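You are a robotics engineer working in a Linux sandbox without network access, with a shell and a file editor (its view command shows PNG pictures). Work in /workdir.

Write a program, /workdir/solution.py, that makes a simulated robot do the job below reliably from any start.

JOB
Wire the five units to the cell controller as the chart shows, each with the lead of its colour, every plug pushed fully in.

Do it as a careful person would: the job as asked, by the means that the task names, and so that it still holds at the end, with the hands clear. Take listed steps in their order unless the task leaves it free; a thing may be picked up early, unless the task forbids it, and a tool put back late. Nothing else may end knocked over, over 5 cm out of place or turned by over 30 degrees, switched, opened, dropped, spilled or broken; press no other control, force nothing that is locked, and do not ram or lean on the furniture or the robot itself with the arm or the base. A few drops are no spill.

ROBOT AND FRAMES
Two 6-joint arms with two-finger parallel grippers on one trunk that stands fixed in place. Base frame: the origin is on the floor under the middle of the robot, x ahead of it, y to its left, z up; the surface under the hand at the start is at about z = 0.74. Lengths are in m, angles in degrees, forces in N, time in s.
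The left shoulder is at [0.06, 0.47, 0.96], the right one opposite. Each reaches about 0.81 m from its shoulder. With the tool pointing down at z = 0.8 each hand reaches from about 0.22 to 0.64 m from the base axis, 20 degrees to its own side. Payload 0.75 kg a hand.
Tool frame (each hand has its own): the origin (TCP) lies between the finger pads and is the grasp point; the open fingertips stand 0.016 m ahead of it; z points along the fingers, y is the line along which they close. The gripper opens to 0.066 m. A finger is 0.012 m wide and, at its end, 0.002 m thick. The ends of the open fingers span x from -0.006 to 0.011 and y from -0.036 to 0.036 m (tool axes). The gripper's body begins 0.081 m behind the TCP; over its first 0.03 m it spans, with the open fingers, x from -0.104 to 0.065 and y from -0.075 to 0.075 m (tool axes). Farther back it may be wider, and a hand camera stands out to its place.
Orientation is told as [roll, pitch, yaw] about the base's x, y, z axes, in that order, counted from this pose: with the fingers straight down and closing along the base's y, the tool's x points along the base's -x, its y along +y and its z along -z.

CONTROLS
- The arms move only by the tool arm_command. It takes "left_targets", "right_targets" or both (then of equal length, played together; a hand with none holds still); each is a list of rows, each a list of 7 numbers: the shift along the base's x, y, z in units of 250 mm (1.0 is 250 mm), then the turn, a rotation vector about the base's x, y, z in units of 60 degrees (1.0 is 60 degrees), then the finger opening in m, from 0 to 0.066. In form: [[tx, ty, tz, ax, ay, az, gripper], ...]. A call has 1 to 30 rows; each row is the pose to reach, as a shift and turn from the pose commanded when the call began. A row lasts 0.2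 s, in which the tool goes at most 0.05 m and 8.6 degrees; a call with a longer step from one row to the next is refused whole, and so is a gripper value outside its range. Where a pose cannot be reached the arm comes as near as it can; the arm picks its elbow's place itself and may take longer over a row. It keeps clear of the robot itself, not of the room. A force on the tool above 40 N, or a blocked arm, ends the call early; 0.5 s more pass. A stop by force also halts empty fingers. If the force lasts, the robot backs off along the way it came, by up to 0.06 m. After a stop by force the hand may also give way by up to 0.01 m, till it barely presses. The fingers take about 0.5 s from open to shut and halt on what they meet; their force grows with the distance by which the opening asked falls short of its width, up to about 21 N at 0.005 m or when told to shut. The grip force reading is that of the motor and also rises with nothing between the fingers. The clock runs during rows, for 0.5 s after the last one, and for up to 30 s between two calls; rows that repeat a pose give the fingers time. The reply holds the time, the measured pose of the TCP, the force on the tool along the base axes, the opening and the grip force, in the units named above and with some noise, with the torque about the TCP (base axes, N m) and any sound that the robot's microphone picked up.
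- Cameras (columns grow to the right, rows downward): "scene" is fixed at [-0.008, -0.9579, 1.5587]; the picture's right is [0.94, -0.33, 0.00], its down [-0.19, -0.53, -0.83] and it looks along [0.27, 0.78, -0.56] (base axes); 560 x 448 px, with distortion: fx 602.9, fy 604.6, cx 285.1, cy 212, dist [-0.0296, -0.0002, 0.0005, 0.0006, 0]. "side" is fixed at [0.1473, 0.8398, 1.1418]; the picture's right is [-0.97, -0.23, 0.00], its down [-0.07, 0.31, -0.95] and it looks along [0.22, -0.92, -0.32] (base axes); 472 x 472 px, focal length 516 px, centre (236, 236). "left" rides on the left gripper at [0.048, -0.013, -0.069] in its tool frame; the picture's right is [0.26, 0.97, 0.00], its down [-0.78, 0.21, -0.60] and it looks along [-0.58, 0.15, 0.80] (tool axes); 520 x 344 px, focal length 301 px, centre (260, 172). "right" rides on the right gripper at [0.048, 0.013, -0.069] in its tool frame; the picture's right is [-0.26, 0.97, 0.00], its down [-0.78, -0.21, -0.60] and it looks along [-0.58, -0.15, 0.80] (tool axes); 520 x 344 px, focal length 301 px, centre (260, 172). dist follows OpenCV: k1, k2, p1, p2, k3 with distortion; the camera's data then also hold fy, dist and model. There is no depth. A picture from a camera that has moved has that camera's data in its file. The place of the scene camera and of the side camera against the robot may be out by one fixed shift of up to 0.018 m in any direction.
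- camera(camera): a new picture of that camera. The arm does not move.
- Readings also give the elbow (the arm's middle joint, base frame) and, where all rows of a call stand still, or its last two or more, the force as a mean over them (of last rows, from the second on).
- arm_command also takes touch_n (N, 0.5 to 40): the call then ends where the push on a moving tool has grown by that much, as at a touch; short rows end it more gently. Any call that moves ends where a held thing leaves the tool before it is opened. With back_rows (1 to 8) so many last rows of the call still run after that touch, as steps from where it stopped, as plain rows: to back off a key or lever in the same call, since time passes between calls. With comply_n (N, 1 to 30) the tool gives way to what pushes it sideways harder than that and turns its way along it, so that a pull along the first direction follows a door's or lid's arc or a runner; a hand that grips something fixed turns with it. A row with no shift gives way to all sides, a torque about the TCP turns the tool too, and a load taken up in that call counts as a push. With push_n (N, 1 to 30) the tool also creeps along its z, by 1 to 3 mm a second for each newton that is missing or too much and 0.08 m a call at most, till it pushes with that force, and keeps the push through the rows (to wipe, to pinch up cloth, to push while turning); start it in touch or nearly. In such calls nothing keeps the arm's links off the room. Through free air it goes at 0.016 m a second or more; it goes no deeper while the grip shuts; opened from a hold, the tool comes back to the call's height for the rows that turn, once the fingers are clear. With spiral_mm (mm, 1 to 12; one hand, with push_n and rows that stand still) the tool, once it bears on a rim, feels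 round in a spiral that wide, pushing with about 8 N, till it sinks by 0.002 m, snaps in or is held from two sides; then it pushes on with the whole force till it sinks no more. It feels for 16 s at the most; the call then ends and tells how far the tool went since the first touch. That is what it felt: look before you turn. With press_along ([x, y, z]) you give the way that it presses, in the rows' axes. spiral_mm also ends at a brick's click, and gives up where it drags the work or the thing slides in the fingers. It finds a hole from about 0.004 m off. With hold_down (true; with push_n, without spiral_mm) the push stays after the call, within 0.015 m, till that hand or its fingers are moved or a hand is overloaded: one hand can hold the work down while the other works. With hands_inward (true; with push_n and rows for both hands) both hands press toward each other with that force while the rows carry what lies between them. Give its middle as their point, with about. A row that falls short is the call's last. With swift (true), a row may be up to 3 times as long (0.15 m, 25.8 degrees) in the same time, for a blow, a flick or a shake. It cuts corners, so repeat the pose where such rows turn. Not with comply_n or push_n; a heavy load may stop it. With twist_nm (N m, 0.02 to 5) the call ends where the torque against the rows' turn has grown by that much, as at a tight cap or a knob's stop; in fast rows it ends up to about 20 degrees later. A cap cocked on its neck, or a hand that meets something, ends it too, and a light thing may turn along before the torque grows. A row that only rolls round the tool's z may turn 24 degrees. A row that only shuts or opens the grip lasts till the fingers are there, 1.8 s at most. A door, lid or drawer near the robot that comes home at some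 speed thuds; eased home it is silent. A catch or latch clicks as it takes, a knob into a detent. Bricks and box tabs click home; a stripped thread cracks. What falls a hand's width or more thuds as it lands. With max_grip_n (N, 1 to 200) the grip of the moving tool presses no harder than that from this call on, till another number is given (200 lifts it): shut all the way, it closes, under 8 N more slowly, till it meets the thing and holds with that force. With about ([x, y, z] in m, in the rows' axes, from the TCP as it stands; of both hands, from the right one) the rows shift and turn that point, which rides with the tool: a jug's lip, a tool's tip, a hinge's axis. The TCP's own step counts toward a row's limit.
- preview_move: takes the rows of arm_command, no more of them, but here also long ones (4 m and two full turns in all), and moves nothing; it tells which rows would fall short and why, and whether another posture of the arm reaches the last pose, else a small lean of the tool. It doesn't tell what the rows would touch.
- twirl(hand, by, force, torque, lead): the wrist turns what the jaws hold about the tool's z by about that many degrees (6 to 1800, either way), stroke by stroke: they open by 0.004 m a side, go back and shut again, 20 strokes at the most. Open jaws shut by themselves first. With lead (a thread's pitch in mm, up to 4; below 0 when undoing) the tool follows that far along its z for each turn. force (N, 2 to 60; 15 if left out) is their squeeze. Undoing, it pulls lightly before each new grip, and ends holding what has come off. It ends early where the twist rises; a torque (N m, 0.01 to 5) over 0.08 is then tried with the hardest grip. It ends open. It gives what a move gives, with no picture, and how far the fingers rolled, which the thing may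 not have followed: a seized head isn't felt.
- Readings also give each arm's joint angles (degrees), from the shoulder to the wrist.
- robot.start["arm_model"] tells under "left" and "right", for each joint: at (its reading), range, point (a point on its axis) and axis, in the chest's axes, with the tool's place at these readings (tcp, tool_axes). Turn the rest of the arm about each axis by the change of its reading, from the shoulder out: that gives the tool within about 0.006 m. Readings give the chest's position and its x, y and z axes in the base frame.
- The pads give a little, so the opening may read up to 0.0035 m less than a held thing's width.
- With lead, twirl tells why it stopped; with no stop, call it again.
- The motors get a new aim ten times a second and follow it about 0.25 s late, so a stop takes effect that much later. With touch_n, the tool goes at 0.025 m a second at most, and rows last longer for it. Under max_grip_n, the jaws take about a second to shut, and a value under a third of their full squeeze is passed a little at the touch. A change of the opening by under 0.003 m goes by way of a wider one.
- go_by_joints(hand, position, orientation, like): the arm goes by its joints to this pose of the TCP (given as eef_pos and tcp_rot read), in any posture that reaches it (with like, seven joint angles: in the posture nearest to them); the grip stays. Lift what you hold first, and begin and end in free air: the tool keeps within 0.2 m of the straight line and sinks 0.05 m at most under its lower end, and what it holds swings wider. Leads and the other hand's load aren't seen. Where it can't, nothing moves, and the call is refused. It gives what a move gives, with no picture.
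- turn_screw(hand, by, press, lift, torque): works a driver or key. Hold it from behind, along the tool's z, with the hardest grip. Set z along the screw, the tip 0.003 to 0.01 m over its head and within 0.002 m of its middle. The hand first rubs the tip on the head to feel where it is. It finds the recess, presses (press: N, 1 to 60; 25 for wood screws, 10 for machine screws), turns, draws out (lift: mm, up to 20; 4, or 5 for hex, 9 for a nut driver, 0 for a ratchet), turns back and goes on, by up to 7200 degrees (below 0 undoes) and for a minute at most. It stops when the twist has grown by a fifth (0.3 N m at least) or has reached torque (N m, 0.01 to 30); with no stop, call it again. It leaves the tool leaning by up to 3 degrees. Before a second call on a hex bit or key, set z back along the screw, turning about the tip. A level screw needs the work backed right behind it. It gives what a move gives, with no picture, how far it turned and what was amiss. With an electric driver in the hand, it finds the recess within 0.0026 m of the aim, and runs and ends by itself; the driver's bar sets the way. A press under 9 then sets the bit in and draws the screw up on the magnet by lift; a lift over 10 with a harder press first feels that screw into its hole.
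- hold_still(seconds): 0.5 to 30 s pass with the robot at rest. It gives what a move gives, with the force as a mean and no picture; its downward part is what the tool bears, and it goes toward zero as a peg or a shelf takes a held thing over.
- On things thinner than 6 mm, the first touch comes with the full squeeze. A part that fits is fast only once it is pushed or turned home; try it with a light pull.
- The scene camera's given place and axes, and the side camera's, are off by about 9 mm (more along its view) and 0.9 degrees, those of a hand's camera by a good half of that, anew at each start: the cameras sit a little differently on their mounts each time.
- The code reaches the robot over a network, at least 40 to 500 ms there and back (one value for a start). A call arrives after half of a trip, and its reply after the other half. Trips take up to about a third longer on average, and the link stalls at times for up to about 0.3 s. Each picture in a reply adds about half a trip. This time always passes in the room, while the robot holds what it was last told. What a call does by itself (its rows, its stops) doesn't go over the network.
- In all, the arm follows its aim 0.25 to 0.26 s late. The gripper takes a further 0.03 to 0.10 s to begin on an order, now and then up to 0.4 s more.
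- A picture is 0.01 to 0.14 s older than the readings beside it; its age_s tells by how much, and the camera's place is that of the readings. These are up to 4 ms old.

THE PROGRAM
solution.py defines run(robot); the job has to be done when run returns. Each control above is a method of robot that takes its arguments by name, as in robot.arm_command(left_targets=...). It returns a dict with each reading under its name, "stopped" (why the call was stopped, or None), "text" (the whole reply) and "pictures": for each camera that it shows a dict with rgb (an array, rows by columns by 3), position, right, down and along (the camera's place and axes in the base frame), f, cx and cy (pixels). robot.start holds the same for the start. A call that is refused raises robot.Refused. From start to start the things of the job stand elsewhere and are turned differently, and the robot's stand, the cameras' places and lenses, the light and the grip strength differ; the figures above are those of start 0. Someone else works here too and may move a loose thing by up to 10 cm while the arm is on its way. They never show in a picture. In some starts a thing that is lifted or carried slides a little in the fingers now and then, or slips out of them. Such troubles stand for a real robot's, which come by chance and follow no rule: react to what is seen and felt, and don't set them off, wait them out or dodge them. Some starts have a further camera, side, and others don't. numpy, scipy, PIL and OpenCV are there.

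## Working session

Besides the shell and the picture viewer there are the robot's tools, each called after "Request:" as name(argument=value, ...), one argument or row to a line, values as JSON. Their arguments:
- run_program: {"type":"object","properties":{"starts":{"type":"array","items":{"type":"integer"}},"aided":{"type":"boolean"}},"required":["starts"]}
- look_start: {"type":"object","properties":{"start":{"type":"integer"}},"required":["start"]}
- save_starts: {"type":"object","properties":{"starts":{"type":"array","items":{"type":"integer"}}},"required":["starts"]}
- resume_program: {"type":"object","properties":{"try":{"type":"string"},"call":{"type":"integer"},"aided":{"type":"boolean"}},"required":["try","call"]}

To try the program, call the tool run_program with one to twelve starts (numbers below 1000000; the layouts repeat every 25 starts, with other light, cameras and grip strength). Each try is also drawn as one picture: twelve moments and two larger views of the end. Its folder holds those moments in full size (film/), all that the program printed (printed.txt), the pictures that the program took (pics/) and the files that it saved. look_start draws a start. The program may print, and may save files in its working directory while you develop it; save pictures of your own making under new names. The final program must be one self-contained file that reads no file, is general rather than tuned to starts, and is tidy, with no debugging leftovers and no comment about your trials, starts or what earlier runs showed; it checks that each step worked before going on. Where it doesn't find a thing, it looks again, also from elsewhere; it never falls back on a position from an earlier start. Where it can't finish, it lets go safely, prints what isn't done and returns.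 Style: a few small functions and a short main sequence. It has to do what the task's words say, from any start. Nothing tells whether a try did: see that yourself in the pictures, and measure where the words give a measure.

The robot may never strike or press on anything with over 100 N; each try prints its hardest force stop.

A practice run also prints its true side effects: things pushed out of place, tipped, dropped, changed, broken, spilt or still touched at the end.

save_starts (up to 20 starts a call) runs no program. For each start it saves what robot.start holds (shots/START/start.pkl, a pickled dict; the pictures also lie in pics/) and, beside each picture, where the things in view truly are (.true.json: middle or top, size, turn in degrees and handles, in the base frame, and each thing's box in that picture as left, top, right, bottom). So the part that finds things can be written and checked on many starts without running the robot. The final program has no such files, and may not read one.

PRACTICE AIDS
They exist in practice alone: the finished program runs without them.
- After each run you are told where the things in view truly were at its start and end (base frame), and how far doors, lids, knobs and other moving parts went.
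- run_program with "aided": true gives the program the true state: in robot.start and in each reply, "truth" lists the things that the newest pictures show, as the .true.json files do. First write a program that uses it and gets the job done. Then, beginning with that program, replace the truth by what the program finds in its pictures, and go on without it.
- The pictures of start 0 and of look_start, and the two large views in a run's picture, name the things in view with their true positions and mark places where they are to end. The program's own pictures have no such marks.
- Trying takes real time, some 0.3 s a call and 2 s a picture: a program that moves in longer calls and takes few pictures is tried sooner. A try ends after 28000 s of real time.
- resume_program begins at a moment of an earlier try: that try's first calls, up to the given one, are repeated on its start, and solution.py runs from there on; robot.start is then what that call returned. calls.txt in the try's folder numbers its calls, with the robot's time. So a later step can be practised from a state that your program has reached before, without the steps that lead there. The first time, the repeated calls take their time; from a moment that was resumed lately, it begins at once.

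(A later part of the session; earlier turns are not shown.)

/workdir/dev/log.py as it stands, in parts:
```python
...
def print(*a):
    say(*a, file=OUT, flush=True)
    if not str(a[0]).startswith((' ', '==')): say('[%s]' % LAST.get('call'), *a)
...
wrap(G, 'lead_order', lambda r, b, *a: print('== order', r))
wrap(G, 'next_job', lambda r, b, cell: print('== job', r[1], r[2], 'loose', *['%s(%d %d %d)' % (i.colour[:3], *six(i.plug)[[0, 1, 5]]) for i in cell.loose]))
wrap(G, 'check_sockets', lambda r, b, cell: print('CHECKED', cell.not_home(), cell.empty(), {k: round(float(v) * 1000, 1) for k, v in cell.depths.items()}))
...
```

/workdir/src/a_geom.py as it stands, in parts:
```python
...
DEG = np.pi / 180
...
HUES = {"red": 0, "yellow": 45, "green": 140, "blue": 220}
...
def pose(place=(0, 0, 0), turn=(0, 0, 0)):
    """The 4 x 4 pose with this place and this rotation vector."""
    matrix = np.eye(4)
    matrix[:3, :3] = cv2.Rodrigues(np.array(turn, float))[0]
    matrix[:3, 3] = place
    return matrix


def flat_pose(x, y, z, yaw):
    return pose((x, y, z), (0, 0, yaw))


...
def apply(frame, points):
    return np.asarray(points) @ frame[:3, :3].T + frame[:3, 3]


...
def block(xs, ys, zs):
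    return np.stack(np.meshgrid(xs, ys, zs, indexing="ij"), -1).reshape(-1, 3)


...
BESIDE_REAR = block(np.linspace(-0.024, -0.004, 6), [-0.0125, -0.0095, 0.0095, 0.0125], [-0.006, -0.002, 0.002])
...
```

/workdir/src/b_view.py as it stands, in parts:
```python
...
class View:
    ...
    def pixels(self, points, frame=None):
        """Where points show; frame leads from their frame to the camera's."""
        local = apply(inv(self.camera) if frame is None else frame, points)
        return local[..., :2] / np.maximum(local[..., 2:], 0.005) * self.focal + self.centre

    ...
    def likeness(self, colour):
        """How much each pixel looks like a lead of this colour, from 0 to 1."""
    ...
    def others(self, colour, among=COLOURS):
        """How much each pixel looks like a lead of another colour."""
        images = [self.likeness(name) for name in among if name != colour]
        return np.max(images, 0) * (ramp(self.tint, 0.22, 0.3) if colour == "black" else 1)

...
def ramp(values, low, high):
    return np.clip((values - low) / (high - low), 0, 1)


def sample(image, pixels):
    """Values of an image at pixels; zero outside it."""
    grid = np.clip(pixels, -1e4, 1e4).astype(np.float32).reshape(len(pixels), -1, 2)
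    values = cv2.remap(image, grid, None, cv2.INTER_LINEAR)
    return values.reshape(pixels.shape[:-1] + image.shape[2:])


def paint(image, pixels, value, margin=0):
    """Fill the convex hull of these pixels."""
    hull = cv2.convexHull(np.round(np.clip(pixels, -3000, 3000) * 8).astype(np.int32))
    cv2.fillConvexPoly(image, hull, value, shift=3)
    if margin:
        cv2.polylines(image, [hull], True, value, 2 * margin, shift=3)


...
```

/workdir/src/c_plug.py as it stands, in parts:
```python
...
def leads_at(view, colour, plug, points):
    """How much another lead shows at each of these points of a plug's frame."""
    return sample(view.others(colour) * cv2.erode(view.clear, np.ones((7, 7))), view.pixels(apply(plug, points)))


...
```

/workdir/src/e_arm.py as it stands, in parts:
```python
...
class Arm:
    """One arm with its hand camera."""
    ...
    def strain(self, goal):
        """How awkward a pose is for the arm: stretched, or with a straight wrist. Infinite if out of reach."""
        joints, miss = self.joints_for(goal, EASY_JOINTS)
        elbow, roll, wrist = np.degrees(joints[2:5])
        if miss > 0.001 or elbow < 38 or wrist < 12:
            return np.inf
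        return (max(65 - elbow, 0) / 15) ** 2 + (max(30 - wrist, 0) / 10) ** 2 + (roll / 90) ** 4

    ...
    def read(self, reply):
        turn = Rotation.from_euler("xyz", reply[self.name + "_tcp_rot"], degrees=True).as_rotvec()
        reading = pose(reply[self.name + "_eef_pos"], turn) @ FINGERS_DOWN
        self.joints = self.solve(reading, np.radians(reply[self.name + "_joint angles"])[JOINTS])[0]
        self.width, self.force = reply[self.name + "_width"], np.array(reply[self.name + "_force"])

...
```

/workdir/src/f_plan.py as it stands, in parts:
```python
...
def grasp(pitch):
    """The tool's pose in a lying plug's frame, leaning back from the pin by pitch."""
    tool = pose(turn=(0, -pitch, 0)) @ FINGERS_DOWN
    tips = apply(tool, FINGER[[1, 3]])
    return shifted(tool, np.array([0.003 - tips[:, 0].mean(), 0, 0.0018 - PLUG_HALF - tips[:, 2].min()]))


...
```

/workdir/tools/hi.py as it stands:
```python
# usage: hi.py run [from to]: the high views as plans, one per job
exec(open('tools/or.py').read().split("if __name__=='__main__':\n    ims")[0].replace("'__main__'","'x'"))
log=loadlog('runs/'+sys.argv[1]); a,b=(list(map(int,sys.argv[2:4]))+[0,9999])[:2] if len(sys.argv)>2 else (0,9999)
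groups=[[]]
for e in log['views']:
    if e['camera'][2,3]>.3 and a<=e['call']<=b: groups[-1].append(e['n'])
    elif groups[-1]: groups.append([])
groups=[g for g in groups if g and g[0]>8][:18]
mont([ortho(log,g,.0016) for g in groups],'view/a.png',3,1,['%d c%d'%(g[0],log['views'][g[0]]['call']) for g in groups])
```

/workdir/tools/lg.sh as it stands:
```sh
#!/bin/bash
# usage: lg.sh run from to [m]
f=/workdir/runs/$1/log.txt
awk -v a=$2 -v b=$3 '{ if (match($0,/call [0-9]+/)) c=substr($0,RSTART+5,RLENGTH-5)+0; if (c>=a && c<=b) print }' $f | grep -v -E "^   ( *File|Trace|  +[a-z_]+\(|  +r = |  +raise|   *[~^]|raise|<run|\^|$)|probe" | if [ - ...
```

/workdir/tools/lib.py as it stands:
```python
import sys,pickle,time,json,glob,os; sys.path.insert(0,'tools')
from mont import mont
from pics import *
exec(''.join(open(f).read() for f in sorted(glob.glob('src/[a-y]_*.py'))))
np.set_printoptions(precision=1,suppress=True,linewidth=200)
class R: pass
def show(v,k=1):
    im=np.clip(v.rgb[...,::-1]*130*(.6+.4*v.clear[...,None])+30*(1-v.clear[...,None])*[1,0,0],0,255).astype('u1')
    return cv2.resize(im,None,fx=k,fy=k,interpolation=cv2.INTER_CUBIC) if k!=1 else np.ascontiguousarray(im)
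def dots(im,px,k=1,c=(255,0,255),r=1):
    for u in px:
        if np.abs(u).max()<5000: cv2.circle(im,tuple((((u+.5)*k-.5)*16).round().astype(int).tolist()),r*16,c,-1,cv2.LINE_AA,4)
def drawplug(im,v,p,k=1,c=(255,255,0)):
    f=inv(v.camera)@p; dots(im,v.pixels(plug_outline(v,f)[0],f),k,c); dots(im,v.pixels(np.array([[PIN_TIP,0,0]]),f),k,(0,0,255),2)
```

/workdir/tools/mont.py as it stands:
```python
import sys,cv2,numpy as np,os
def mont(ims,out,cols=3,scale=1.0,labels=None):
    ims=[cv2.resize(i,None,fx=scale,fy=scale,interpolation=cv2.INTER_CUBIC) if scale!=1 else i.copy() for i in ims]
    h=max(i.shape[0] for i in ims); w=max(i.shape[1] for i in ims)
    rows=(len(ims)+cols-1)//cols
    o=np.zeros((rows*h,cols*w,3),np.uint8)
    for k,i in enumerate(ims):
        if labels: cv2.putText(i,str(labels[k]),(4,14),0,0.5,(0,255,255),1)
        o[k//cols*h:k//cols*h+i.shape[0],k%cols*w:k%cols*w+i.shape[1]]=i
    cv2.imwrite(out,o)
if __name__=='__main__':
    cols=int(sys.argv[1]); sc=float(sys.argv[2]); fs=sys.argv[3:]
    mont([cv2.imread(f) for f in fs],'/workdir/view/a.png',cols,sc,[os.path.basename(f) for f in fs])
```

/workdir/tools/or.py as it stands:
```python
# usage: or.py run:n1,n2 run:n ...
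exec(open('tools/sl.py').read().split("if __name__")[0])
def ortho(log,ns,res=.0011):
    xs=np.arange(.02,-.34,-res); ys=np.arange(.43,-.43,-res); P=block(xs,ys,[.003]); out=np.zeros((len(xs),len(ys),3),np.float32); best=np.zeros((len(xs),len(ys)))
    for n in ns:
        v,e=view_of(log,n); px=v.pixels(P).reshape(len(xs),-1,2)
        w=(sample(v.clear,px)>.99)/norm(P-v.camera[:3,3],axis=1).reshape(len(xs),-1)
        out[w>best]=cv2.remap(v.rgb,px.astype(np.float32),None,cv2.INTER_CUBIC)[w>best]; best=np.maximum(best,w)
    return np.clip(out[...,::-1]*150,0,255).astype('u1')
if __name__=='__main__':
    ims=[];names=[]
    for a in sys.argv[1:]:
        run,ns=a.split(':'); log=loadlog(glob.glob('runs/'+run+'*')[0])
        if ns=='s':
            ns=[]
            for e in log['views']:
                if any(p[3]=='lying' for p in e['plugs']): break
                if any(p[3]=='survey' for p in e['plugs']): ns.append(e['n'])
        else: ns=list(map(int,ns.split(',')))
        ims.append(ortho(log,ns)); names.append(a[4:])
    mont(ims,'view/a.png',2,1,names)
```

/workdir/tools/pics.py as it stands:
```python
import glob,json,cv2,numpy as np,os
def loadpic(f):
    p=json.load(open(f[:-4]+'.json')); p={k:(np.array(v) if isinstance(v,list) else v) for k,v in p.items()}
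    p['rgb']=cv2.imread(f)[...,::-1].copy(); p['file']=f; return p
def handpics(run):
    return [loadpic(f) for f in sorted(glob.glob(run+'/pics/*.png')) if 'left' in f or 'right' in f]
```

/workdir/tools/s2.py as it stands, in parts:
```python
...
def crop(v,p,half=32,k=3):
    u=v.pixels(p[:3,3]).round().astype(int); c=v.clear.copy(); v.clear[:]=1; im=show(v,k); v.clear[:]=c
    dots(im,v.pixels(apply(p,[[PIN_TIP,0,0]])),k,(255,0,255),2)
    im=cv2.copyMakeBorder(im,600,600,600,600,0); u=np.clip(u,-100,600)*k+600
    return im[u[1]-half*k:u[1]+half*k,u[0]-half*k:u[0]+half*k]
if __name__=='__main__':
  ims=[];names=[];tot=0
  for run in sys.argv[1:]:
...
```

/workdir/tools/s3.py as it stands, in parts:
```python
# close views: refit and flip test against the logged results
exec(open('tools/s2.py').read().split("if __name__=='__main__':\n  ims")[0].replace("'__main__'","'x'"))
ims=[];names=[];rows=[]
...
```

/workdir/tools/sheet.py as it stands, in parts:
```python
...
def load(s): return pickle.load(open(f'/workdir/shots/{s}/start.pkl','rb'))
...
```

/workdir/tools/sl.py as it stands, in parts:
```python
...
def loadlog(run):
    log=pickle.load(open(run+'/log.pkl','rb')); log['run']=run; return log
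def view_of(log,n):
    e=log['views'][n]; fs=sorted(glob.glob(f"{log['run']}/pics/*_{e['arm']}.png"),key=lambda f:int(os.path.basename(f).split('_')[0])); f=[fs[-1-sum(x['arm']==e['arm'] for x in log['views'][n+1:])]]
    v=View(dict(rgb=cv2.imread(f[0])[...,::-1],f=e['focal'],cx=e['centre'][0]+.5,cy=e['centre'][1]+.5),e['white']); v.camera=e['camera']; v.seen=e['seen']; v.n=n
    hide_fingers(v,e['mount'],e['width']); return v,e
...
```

View /workdir/view/a.png

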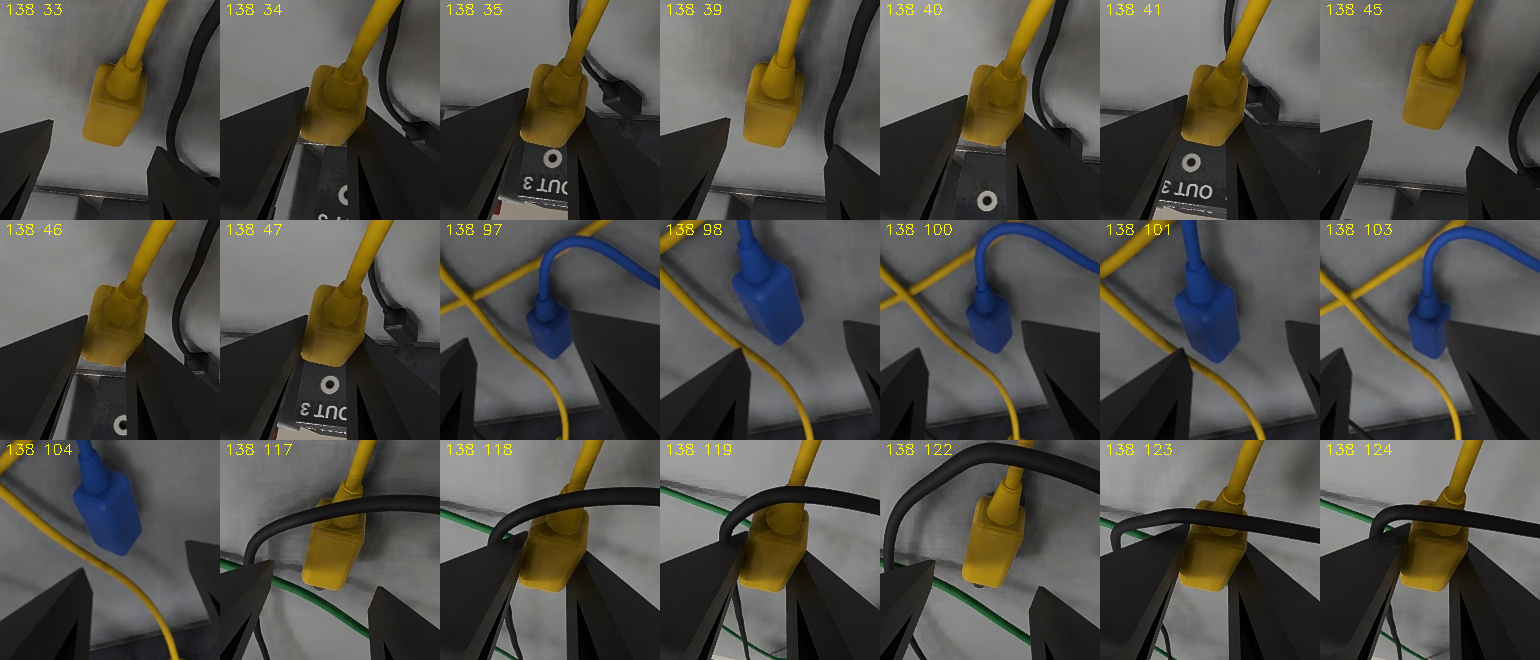

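```bash
cd /workdir && tools/lg.sh 018_start138 575 615 | grep -E "look|lying|survey" | cut -c1-150 | head -14; tools/lg.sh 018_start127 0 660 | grep -E "^(==|Try|STOP|SOUND|CHECK)" | grep -E "order|pick|set_down|Try|STOP s|plug_in" | cut -c1-100; python - <<'EOF'
import cv2,glob
exec(open('tools/sl.py').read().split("if __name__")[0])
log=loadlog('runs/018_start138'); ns=[e['n'] for e in log['views'] if 575<=e['call']<=582]
ims=[show(view_of(log,n)[0]) for n in ns[:3]]
log=loadlog('runs/018_start127'); ims+=[show(view_of(log,n)[0]) for n in range(len(log['views'])-3,len(log['views']))]
mont(ims,'view/a.png',3,1,list(range(6)))
EOF
```

```text
 look 148 l call 576 seen 0 corr [ 0.1  0.1  0.2  0.  -0.   0. ] w 65.9
   survey blue (-102 279 -172) 0.84
 look 149 l call 578 seen 0 corr [ 0.1 -0.1 -0.  -0.2 -0.   0.1] w 65.9
 look 150 l call 581 seen 0 corr [0. 0. 0. 0. 0. 0.] w 31.9
   lying blue [-106.8  279.7   11.1   -5.2  -45.  -143.9] tip [-127.7  269.    16.1] 0.29 d [ 4.7 -0.7  3.6 33.5 -6.  22.7]
       plug = see_lying(cell, view, item.colour, item.plug, 0.012)
 look 151 l call 584 seen 0 corr [ 0.4 -0.  -0.5  0.   0.1 -0. ] w 66.0
   survey blue (-102 279 -172) 0.84
 look 152 l call 586 seen 2 corr [-0.1  0.1  0.1 -0.1 -0.1  0. ] w 66.0
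 look 153 l call 588 seen 0 corr [0. 0. 0. 0. 0. 0.] w 31.8
   lying blue [-105.1  280.9   10.4  -12.8  -46.1 -139.7] tip [-125.   269.9   18.1] 0.32 d [  2.7  -1.7   2.9  34.5 -12.   25.8]
       plug = see_lying(cell, view, item.colour, item.plug, 0.012)
 look 154 l call 591 seen 0 corr [0.  0.2 0.1 0.  0.1 0. ] w 65.9
   survey blue (-102 279 -172) 0.81
== order ('yellow', 'green', 'black', 'blue', 'red')
== pick t=66 call 32 left ('red', [-139.0, 121.0, 21.0]) 24 0
== plug_in t=90 call 43 left 24 V 24 0
== pick t=126 call 64 right ('black', [-68.0, -18.0, -13.0]) 30 0
== set_down t=145 call 75 right black [-90.  -85.    7.5   0.    0.    0. ]
== pick t=163 call 85 left ('black', [-56.0, 51.0, -15.0]) 24 0
== plug_in t=186 call 96 left OUT 1 24 -30
== pick t=222 call 116 right ('yellow', [-89.0, -146.0, -5.0]) 24 0
== set_down t=247 call 128 right yellow [-190.    99.     7.5    0.     0.    25. ]
== pick t=263 call 137 right ('yellow', [-90.0, -211.0, -39.0]) 30 0
== plug_in t=285 call 148 right IN 2 30 20
== pick t=323 call 168 left ('red', [-98.0, 197.0, 1.0]) 24 0
== set_down t=342 call 179 left red [-90.  168.8   7.5   0.    0.    0. ]
== pick t=357 call 188 left ('yellow', [-189.0, 100.0, 30.0]) 24 0
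== plug_in t=379 call 199 left STOP 24 0
== pick t=411 call 218 right ('green', [-124.0, -301.0, 13.0]) 17 0
== plug_in t=432 call 229 right OUT 3 17 0
== pick t=461 call 247 right ('green', [-106.0, -367.0, -14.0]) 17 0
== plug_in t=481 call 258 right LAMP 17 0
== pick t=523 call 285 right ('black', [-88.0, -84.0, -23.0]) 24 0
== plug_in t=544 call 296 right HORN 24 -10
== pick t=580 call 316 left ('blue', [-140.0, 242.0, 51.0]) 24 0
== set_down t=604 call 328 left blue [-210.   -13.     7.5    0.     0.     0. ]
== pick t=620 call 337 left ('blue', [-168.0, 185.0, 59.0]) 24 0
== plug_in t=646 call 350 left IN 1 24 -10
== pick t=687 call 376 right ('blue', [-221.0, -5.0, 51.0]) 17 0
== plug_in t=708 call 387 right DOOR 17 0
STOP stopped in row 4 (right hand): the force on the tool passed its limit at 40 N (the readings are
== pick t=741 call 407 left ('red', [-125.0, 80.0, 92.0]) 17 0
== plug_in t=764 call 419 left SUPPLY 17 0
```

View /workdir/view/a.png

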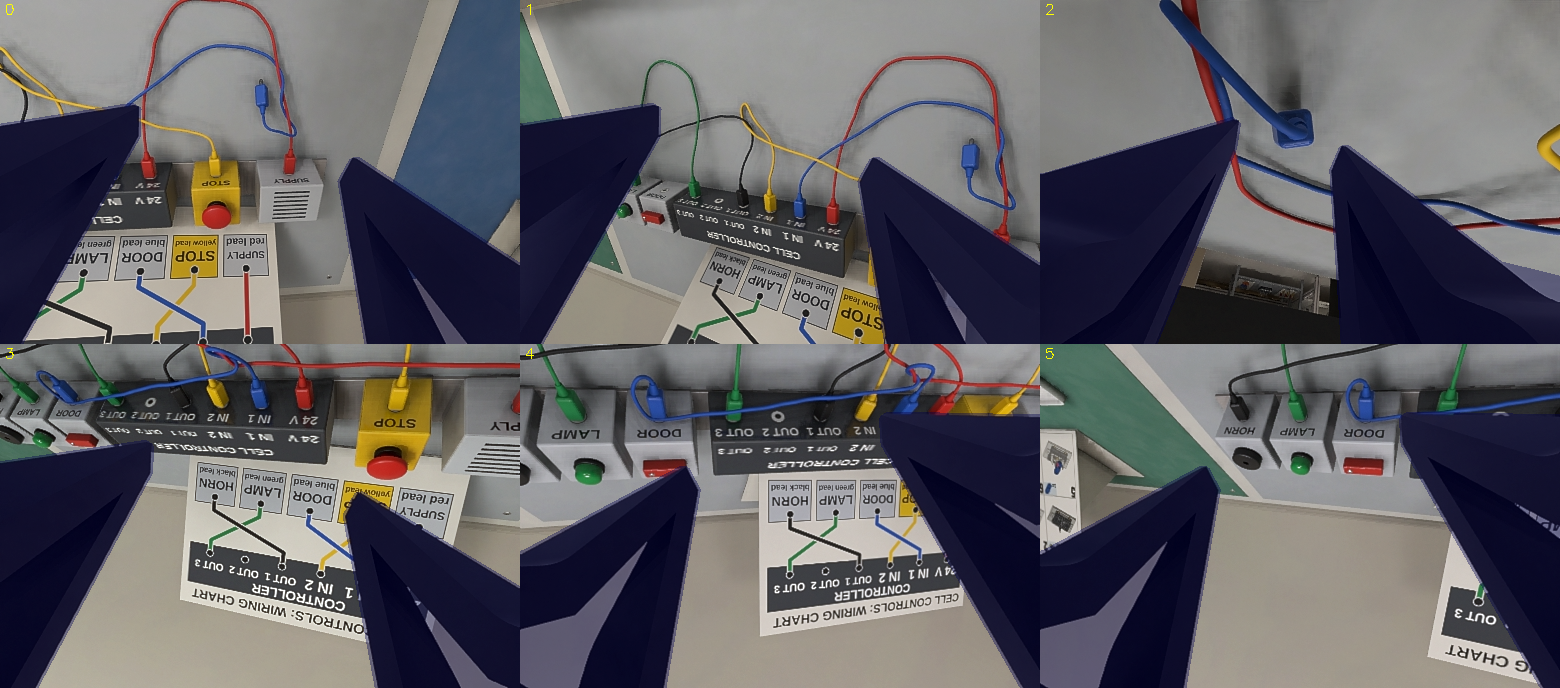

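```bash
cd /workdir && python tools/hi.py 018_start127 20 620; tools/lg.sh 018_start127 305 400 m | grep -A2 "draw_out" | cut -c1-120
```

```text
== draw_out t=600 call 327 left blue 1
     move l   [ 2.8 -3.5 -0.6 -0.7  0.3 -0.8] q [ 80. -16.  84.  44.] F [ -3.5   4.2 -10.2]
== set_down t=604 call 328 left blue [-210.   -13.     7.5    0.     0.     0. ]
--
== draw_out t=646 call 350 left blue 4
== plug_in t=646 call 350 left IN 1 24 -10
     move l   [-0.3  3.9 -3.4 -0.6  0.2 -0.2] q [ 82. -30.  32.  76.] F [-8.6  9.6  3.9]
--
== draw_out t=708 call 387 right blue -11
== plug_in t=708 call 387 right DOOR 17 0
     move r   [ 1.8  1.1  3.6 -0.  -0.7 -0.6] q [100. -20.  35.  50.] F [-11.4  -7.2   2.8]
```

View /workdir/view/a.png

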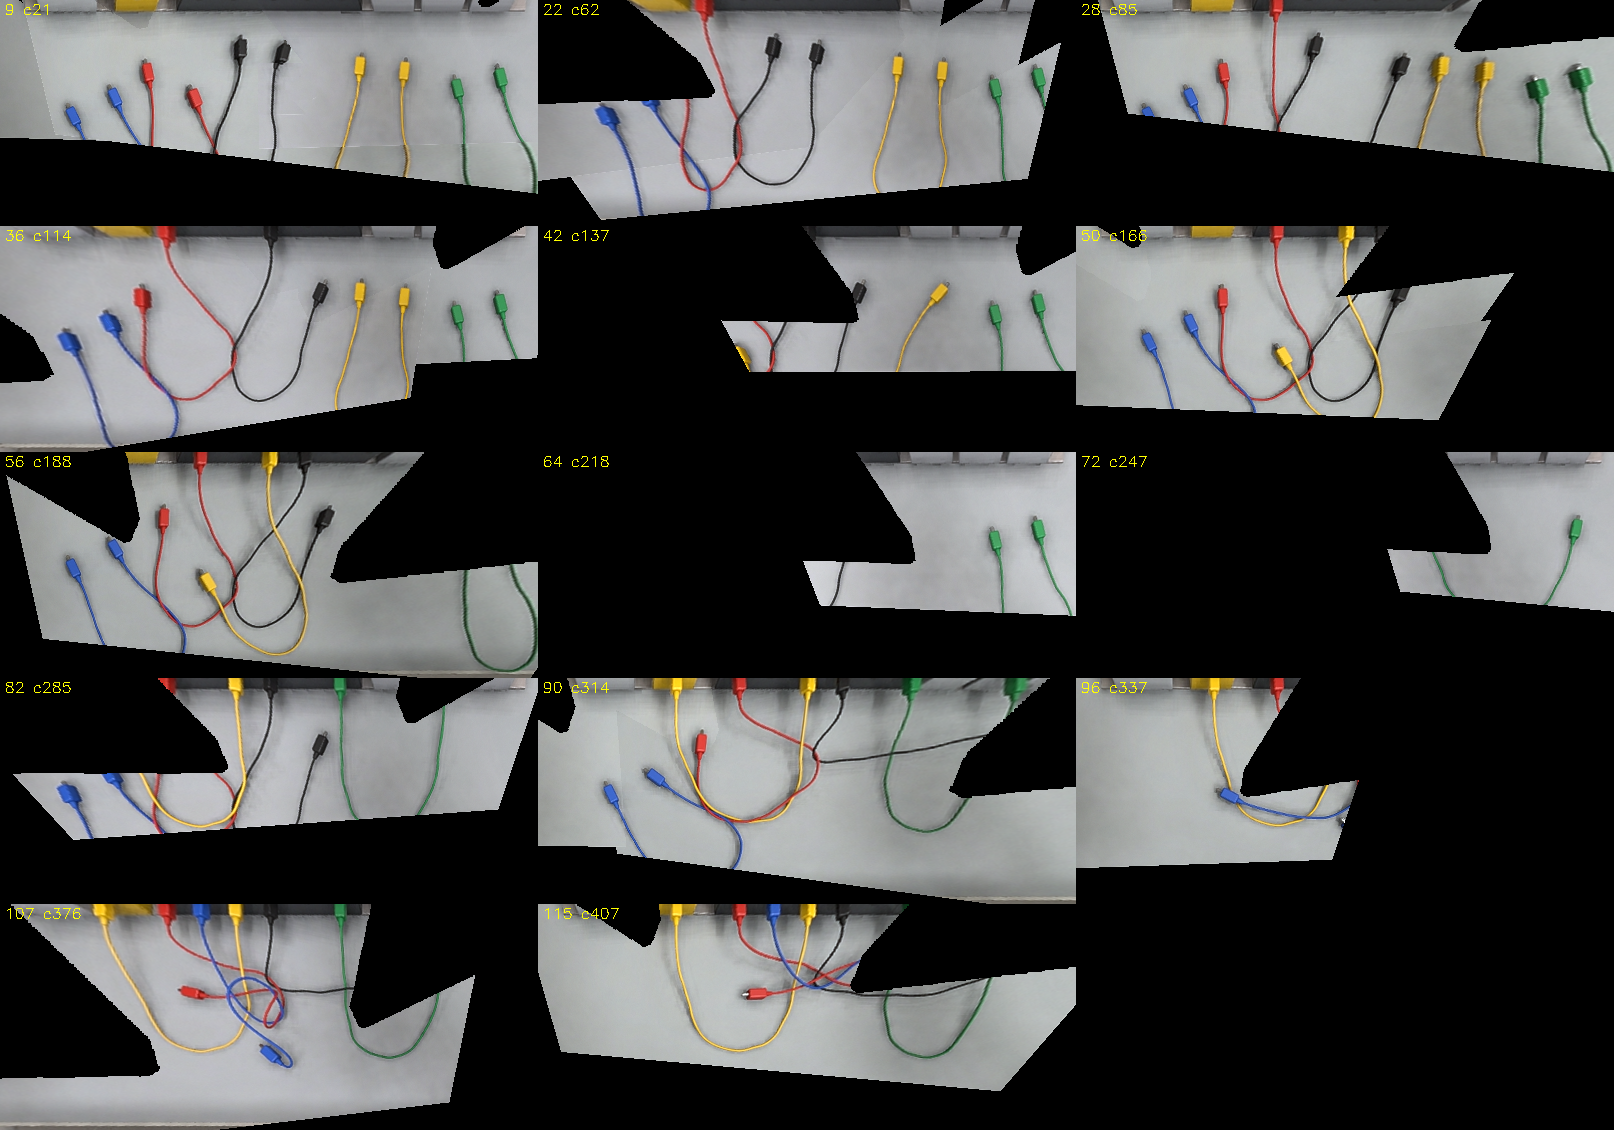

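```bash
cd /workdir && mkdir -p old/v18 && cp src/*.py old/v18/ && cat > /tmp/r.py <<'EOF'
exec(open('tools/lib.py').read())
r=R(); r.start=pickle.load(open(sorted(glob.glob('shots/*/start.pkl'))[0],'rb')); arm=Arm(r,'left',[]); arm.state[:2]=(0.545,-0.02)
for up in (0,20,40,60):
  for x,h in ((-0.04,.56),(-0.12,.56),(-0.04,.46),(-0.2,.33)):
    print(up,x,h,np.array([arm.strain(pose((x,y,h),(0,-up*DEG,0))@grasp(24*DEG)) for y in (-.2,-.1,0,.1,.2,.3,.4)]))
EOF
python /tmp/r.py
cat > /tmp/z3.py <<'EOF'
exec(open('tools/s2.py').read().split("if __name__=='__main__':\n  ims")[0].replace("'__main__'","'x'"))
def open_table(v):
    m=np.ones_like(v.clear); 
    paint(m,v.pixels(block([-0.014,0.1],[-.42,.4],[0,0.1])),0,2); return m
def at(v,c,p,z,mode):
    im=v.others(c,HUES)
    if c!='black':
        k=v.likeness('black')*open_table(v)*cv2.erode(v.clear,np.ones((7,7)))
        if mode: k=cv2.morphologyEx(k*ramp(v.bright,.5,.4),cv2.MORPH_OPEN,np.ones((7,7)))
        im=np.maximum(im,k)
    return sample(im*cv2.erode(v.clear,np.ones((7,7))),v.pixels(apply(p,z)))
ims=[];names=[];n=0
for run in sorted(glob.glob('runs/01[678]_*')):
    log=loadlog(run); V=log['views']
    for i,e in enumerate(V[:-1]):
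        k=lambda e:[p for p in e['plugs'] if p[3]=='held']
        if k(e) and not k(V[i-1]):
            n+=1; v,_=view_of(log,i); c,p=k(e)[0][:2]; a=leads_at(v,c,p,BESIDE_REAR)
            if a.mean()>.1 and k(V[i+1]):
                w=view_of(log,i+1)[0]; q=k(V[i+1])[0][1]
                s=[np.minimum(a,leads_at(w,c,q,BESIDE_REAR)).mean()]+[np.minimum(at(v,c,p,BESIDE_REAR,m),at(w,c,q,BESIDE_REAR,m)).mean() for m in (0,1)]
                if max(s)>.04: ims+=[crop(v,p,85,1),crop(w,q,85,1)]; names+=['%s %d'%(run[-3:],i),'%d %d %d'%tuple(np.array(s)*100)]
print(n,len(ims)); mont(ims[:48],'view/a.png',8,1,names)
EOF
python /tmp/z3.py
```

```text
0 -0.04 0.56 [inf inf inf inf inf inf inf]
0 -0.12 0.56 [inf inf inf inf inf inf inf]
0 -0.04 0.46 [inf inf inf inf inf inf 1.2]
0 -0.2 0.33 [inf inf inf  0.  0.  0.  0.]
20 -0.04 0.56 [inf inf inf inf inf inf 2.8]
20 -0.12 0.56 [inf inf inf inf inf 1.3 0.1]
20 -0.04 0.46 [inf inf inf inf 1.4 0.  0. ]
20 -0.2 0.33 [inf inf 1.3 0.1 0.1 0.  0. ]
40 -0.04 0.56 [inf inf inf inf 2.4 0.  0. ]
40 -0.12 0.56 [inf inf inf inf 0.3 0.1 0. ]
40 -0.04 0.46 [inf inf inf 1.5 0.1 0.1 0. ]
40 -0.2 0.33 [inf inf 0.3 0.3 0.4 0.4 0.2]
60 -0.04 0.56 [inf inf inf 2.9 0.4 0.3 0.1]
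60 -0.12 0.56 [inf inf inf 0.8 0.5 0.4 0.2]
60 -0.04 0.46 [inf inf inf 0.7 0.9 1.  1.9]
60 -0.2 0.33 [inf inf 0.9 1.  1.1 1.4 1.7]
365 26
```

View /workdir/view/a.png

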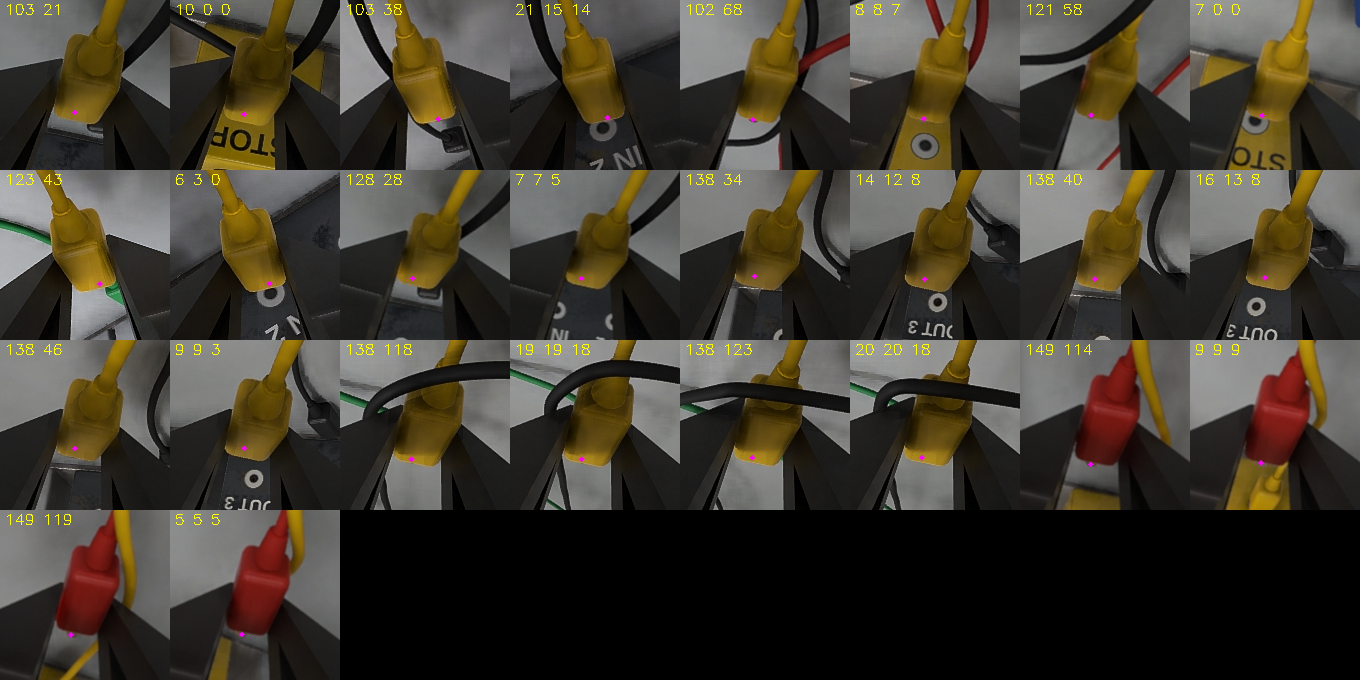

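```bash
cd /workdir && cat > /tmp/z4.py <<'EOF'
exec(open('tools/sl.py').read().split("if __name__")[0])
ims=[]
for run,n in (('018_start138',34),('018_start138',35),('018_start128',28),('018_start149',114),('016_start103',21)):
    log=loadlog('runs/'+run); v,e=view_of(log,n); c,p=e['plugs'][0][:2]; a=leads_at(v,c,p,BESIDE_REAR); px=v.pixels(apply(p,BESIDE_REAR))
    v2=copy(v); im=show(v,2); dots(im,px[a<.3],2,(0,255,0)); dots(im,px[a>=.3],2,(0,0,255),2); u=(v.pixels(p[:3,3])*2).astype(int); ims.append(im[max(u[1]-200,0):u[1]+100,u[0]-150:u[0]+150])
mont(ims,'view/a.png',5,1,list(range(5)))
EOF
python /tmp/z4.py
```

```text
(no output)
```

View /workdir/view/a.png

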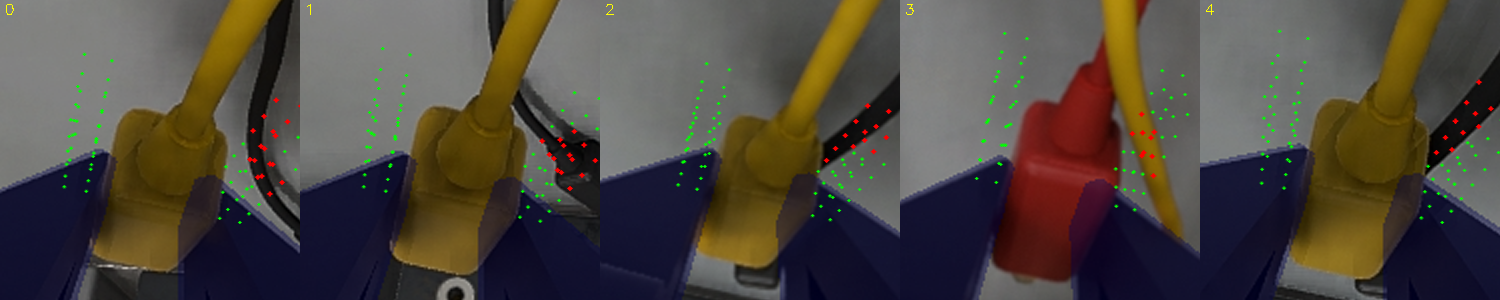

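```bash
cd /workdir && cat > /tmp/z3.py <<'EOF'
exec(open('tools/s2.py').read().split("if __name__=='__main__':\n  ims")[0].replace("'__main__'","'x'"))
Z=block(np.linspace(-0.015,-0.003,7),[-0.0095,0.0095],np.linspace(-0.006,0.002,5))
ims=[];n=0;first=0
for run in sorted(glob.glob('runs/01[678]_*')):
    log=loadlog(run); V=log['views']
    for i,e in enumerate(V[:-1]):
        k=lambda e:[p for p in e['plugs'] if p[3]=='held']
        if k(e) and not k(V[i-1]):
            n+=1; v,_=view_of(log,i); c,p=k(e)[0][:2]; a=leads_at(v,c,p,Z)
            if a.mean()>.05 and k(V[i+1]):
                first+=1
                w=view_of(log,i+1)[0]; q=k(V[i+1])[0][1]
                s=np.minimum(a,leads_at(w,c,q,Z)).mean()
                ims.append((s,a.mean(),crop(v,p,85,1),crop(w,q,85,1),'%s %d'%(run[-3:],i)))
ims.sort(key=lambda t:-t[0]); ims=ims[:16]
print(n,first); mont([x for t in ims for x in t[2:4]],'view/a.png',8,1,[x for t in ims for x in (t[4],'%d %d'%(t[1]*100,t[0]*100))])
EOF
python /tmp/z3.py
```

```text
365 36
```

View /workdir/view/a.png

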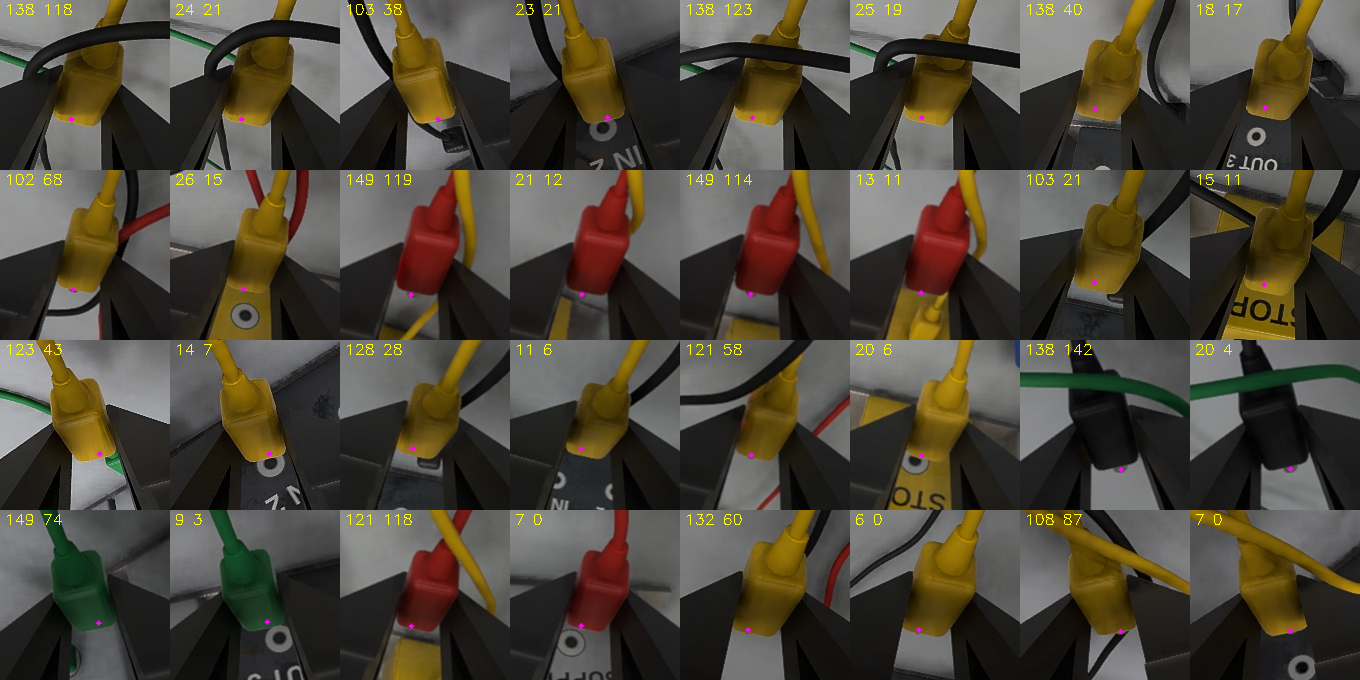

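```bash
cd /workdir && cat > /tmp/r.py <<'EOF'
exec(open('tools/lib.py').read())
r=R(); r.start=pickle.load(open(sorted(glob.glob('shots/*/start.pkl'))[0],'rb')); arm=Arm(r,'left',[]); arm.state[:2]=(0.545,0)
for yaw in (0,-25,-45):
 for up in (45,65):
  print(yaw,up,*[np.array([arm.strain(flat_pose(x,y,h,yaw*DEG)@pose(turn=(0,-up*DEG,0))@grasp(24*DEG)) for y in (-.1,-.05,0,.05,.1,.2,.4)]) for x,h in ((-0.12,.56),(-0.08,.48),(-0.2,.33))])
EOF
python /tmp/r.py
```

```text
0 45 [inf inf inf inf 2.7 0.2 0. ] [inf inf inf 2.  0.2 0.2 0. ] [inf 0.7 0.4 0.4 0.4 0.5 0.4]
0 65 [inf inf inf 1.4 0.8 0.8 0.2] [inf inf 2.1 0.9 1.  1.2 2.4] [3.8 1.  1.1 1.2 1.3 1.4 2.7]
-25 45 [inf inf inf  1.  0.  0.  0.] [inf inf 0.6 0.1 0.  0.  0.1] [0.3 0.5 0.6 0.6 0.7 0.8 0.3]
-25 65 [inf 2.2 0.5 0.5 0.5 0.7 0.3] [inf 0.8 1.  1.2 1.5 4.2 1.3] [1.7 2.  2.4 2.7 3.1 4.1 inf]
-45 45 [inf inf 2.  0.2 0.  0.  0.2] [inf 1.5 0.  0.  0.  0.  0.2] [0.5 1.  1.8 2.9 inf inf 0.5]
-45 65 [2.9 0.9 1.9 inf inf 1.5 0.8] [2.7 inf inf inf inf 2.8 1.1] [4.3 5.4 6.5 7.8 9.6 inf inf]
```

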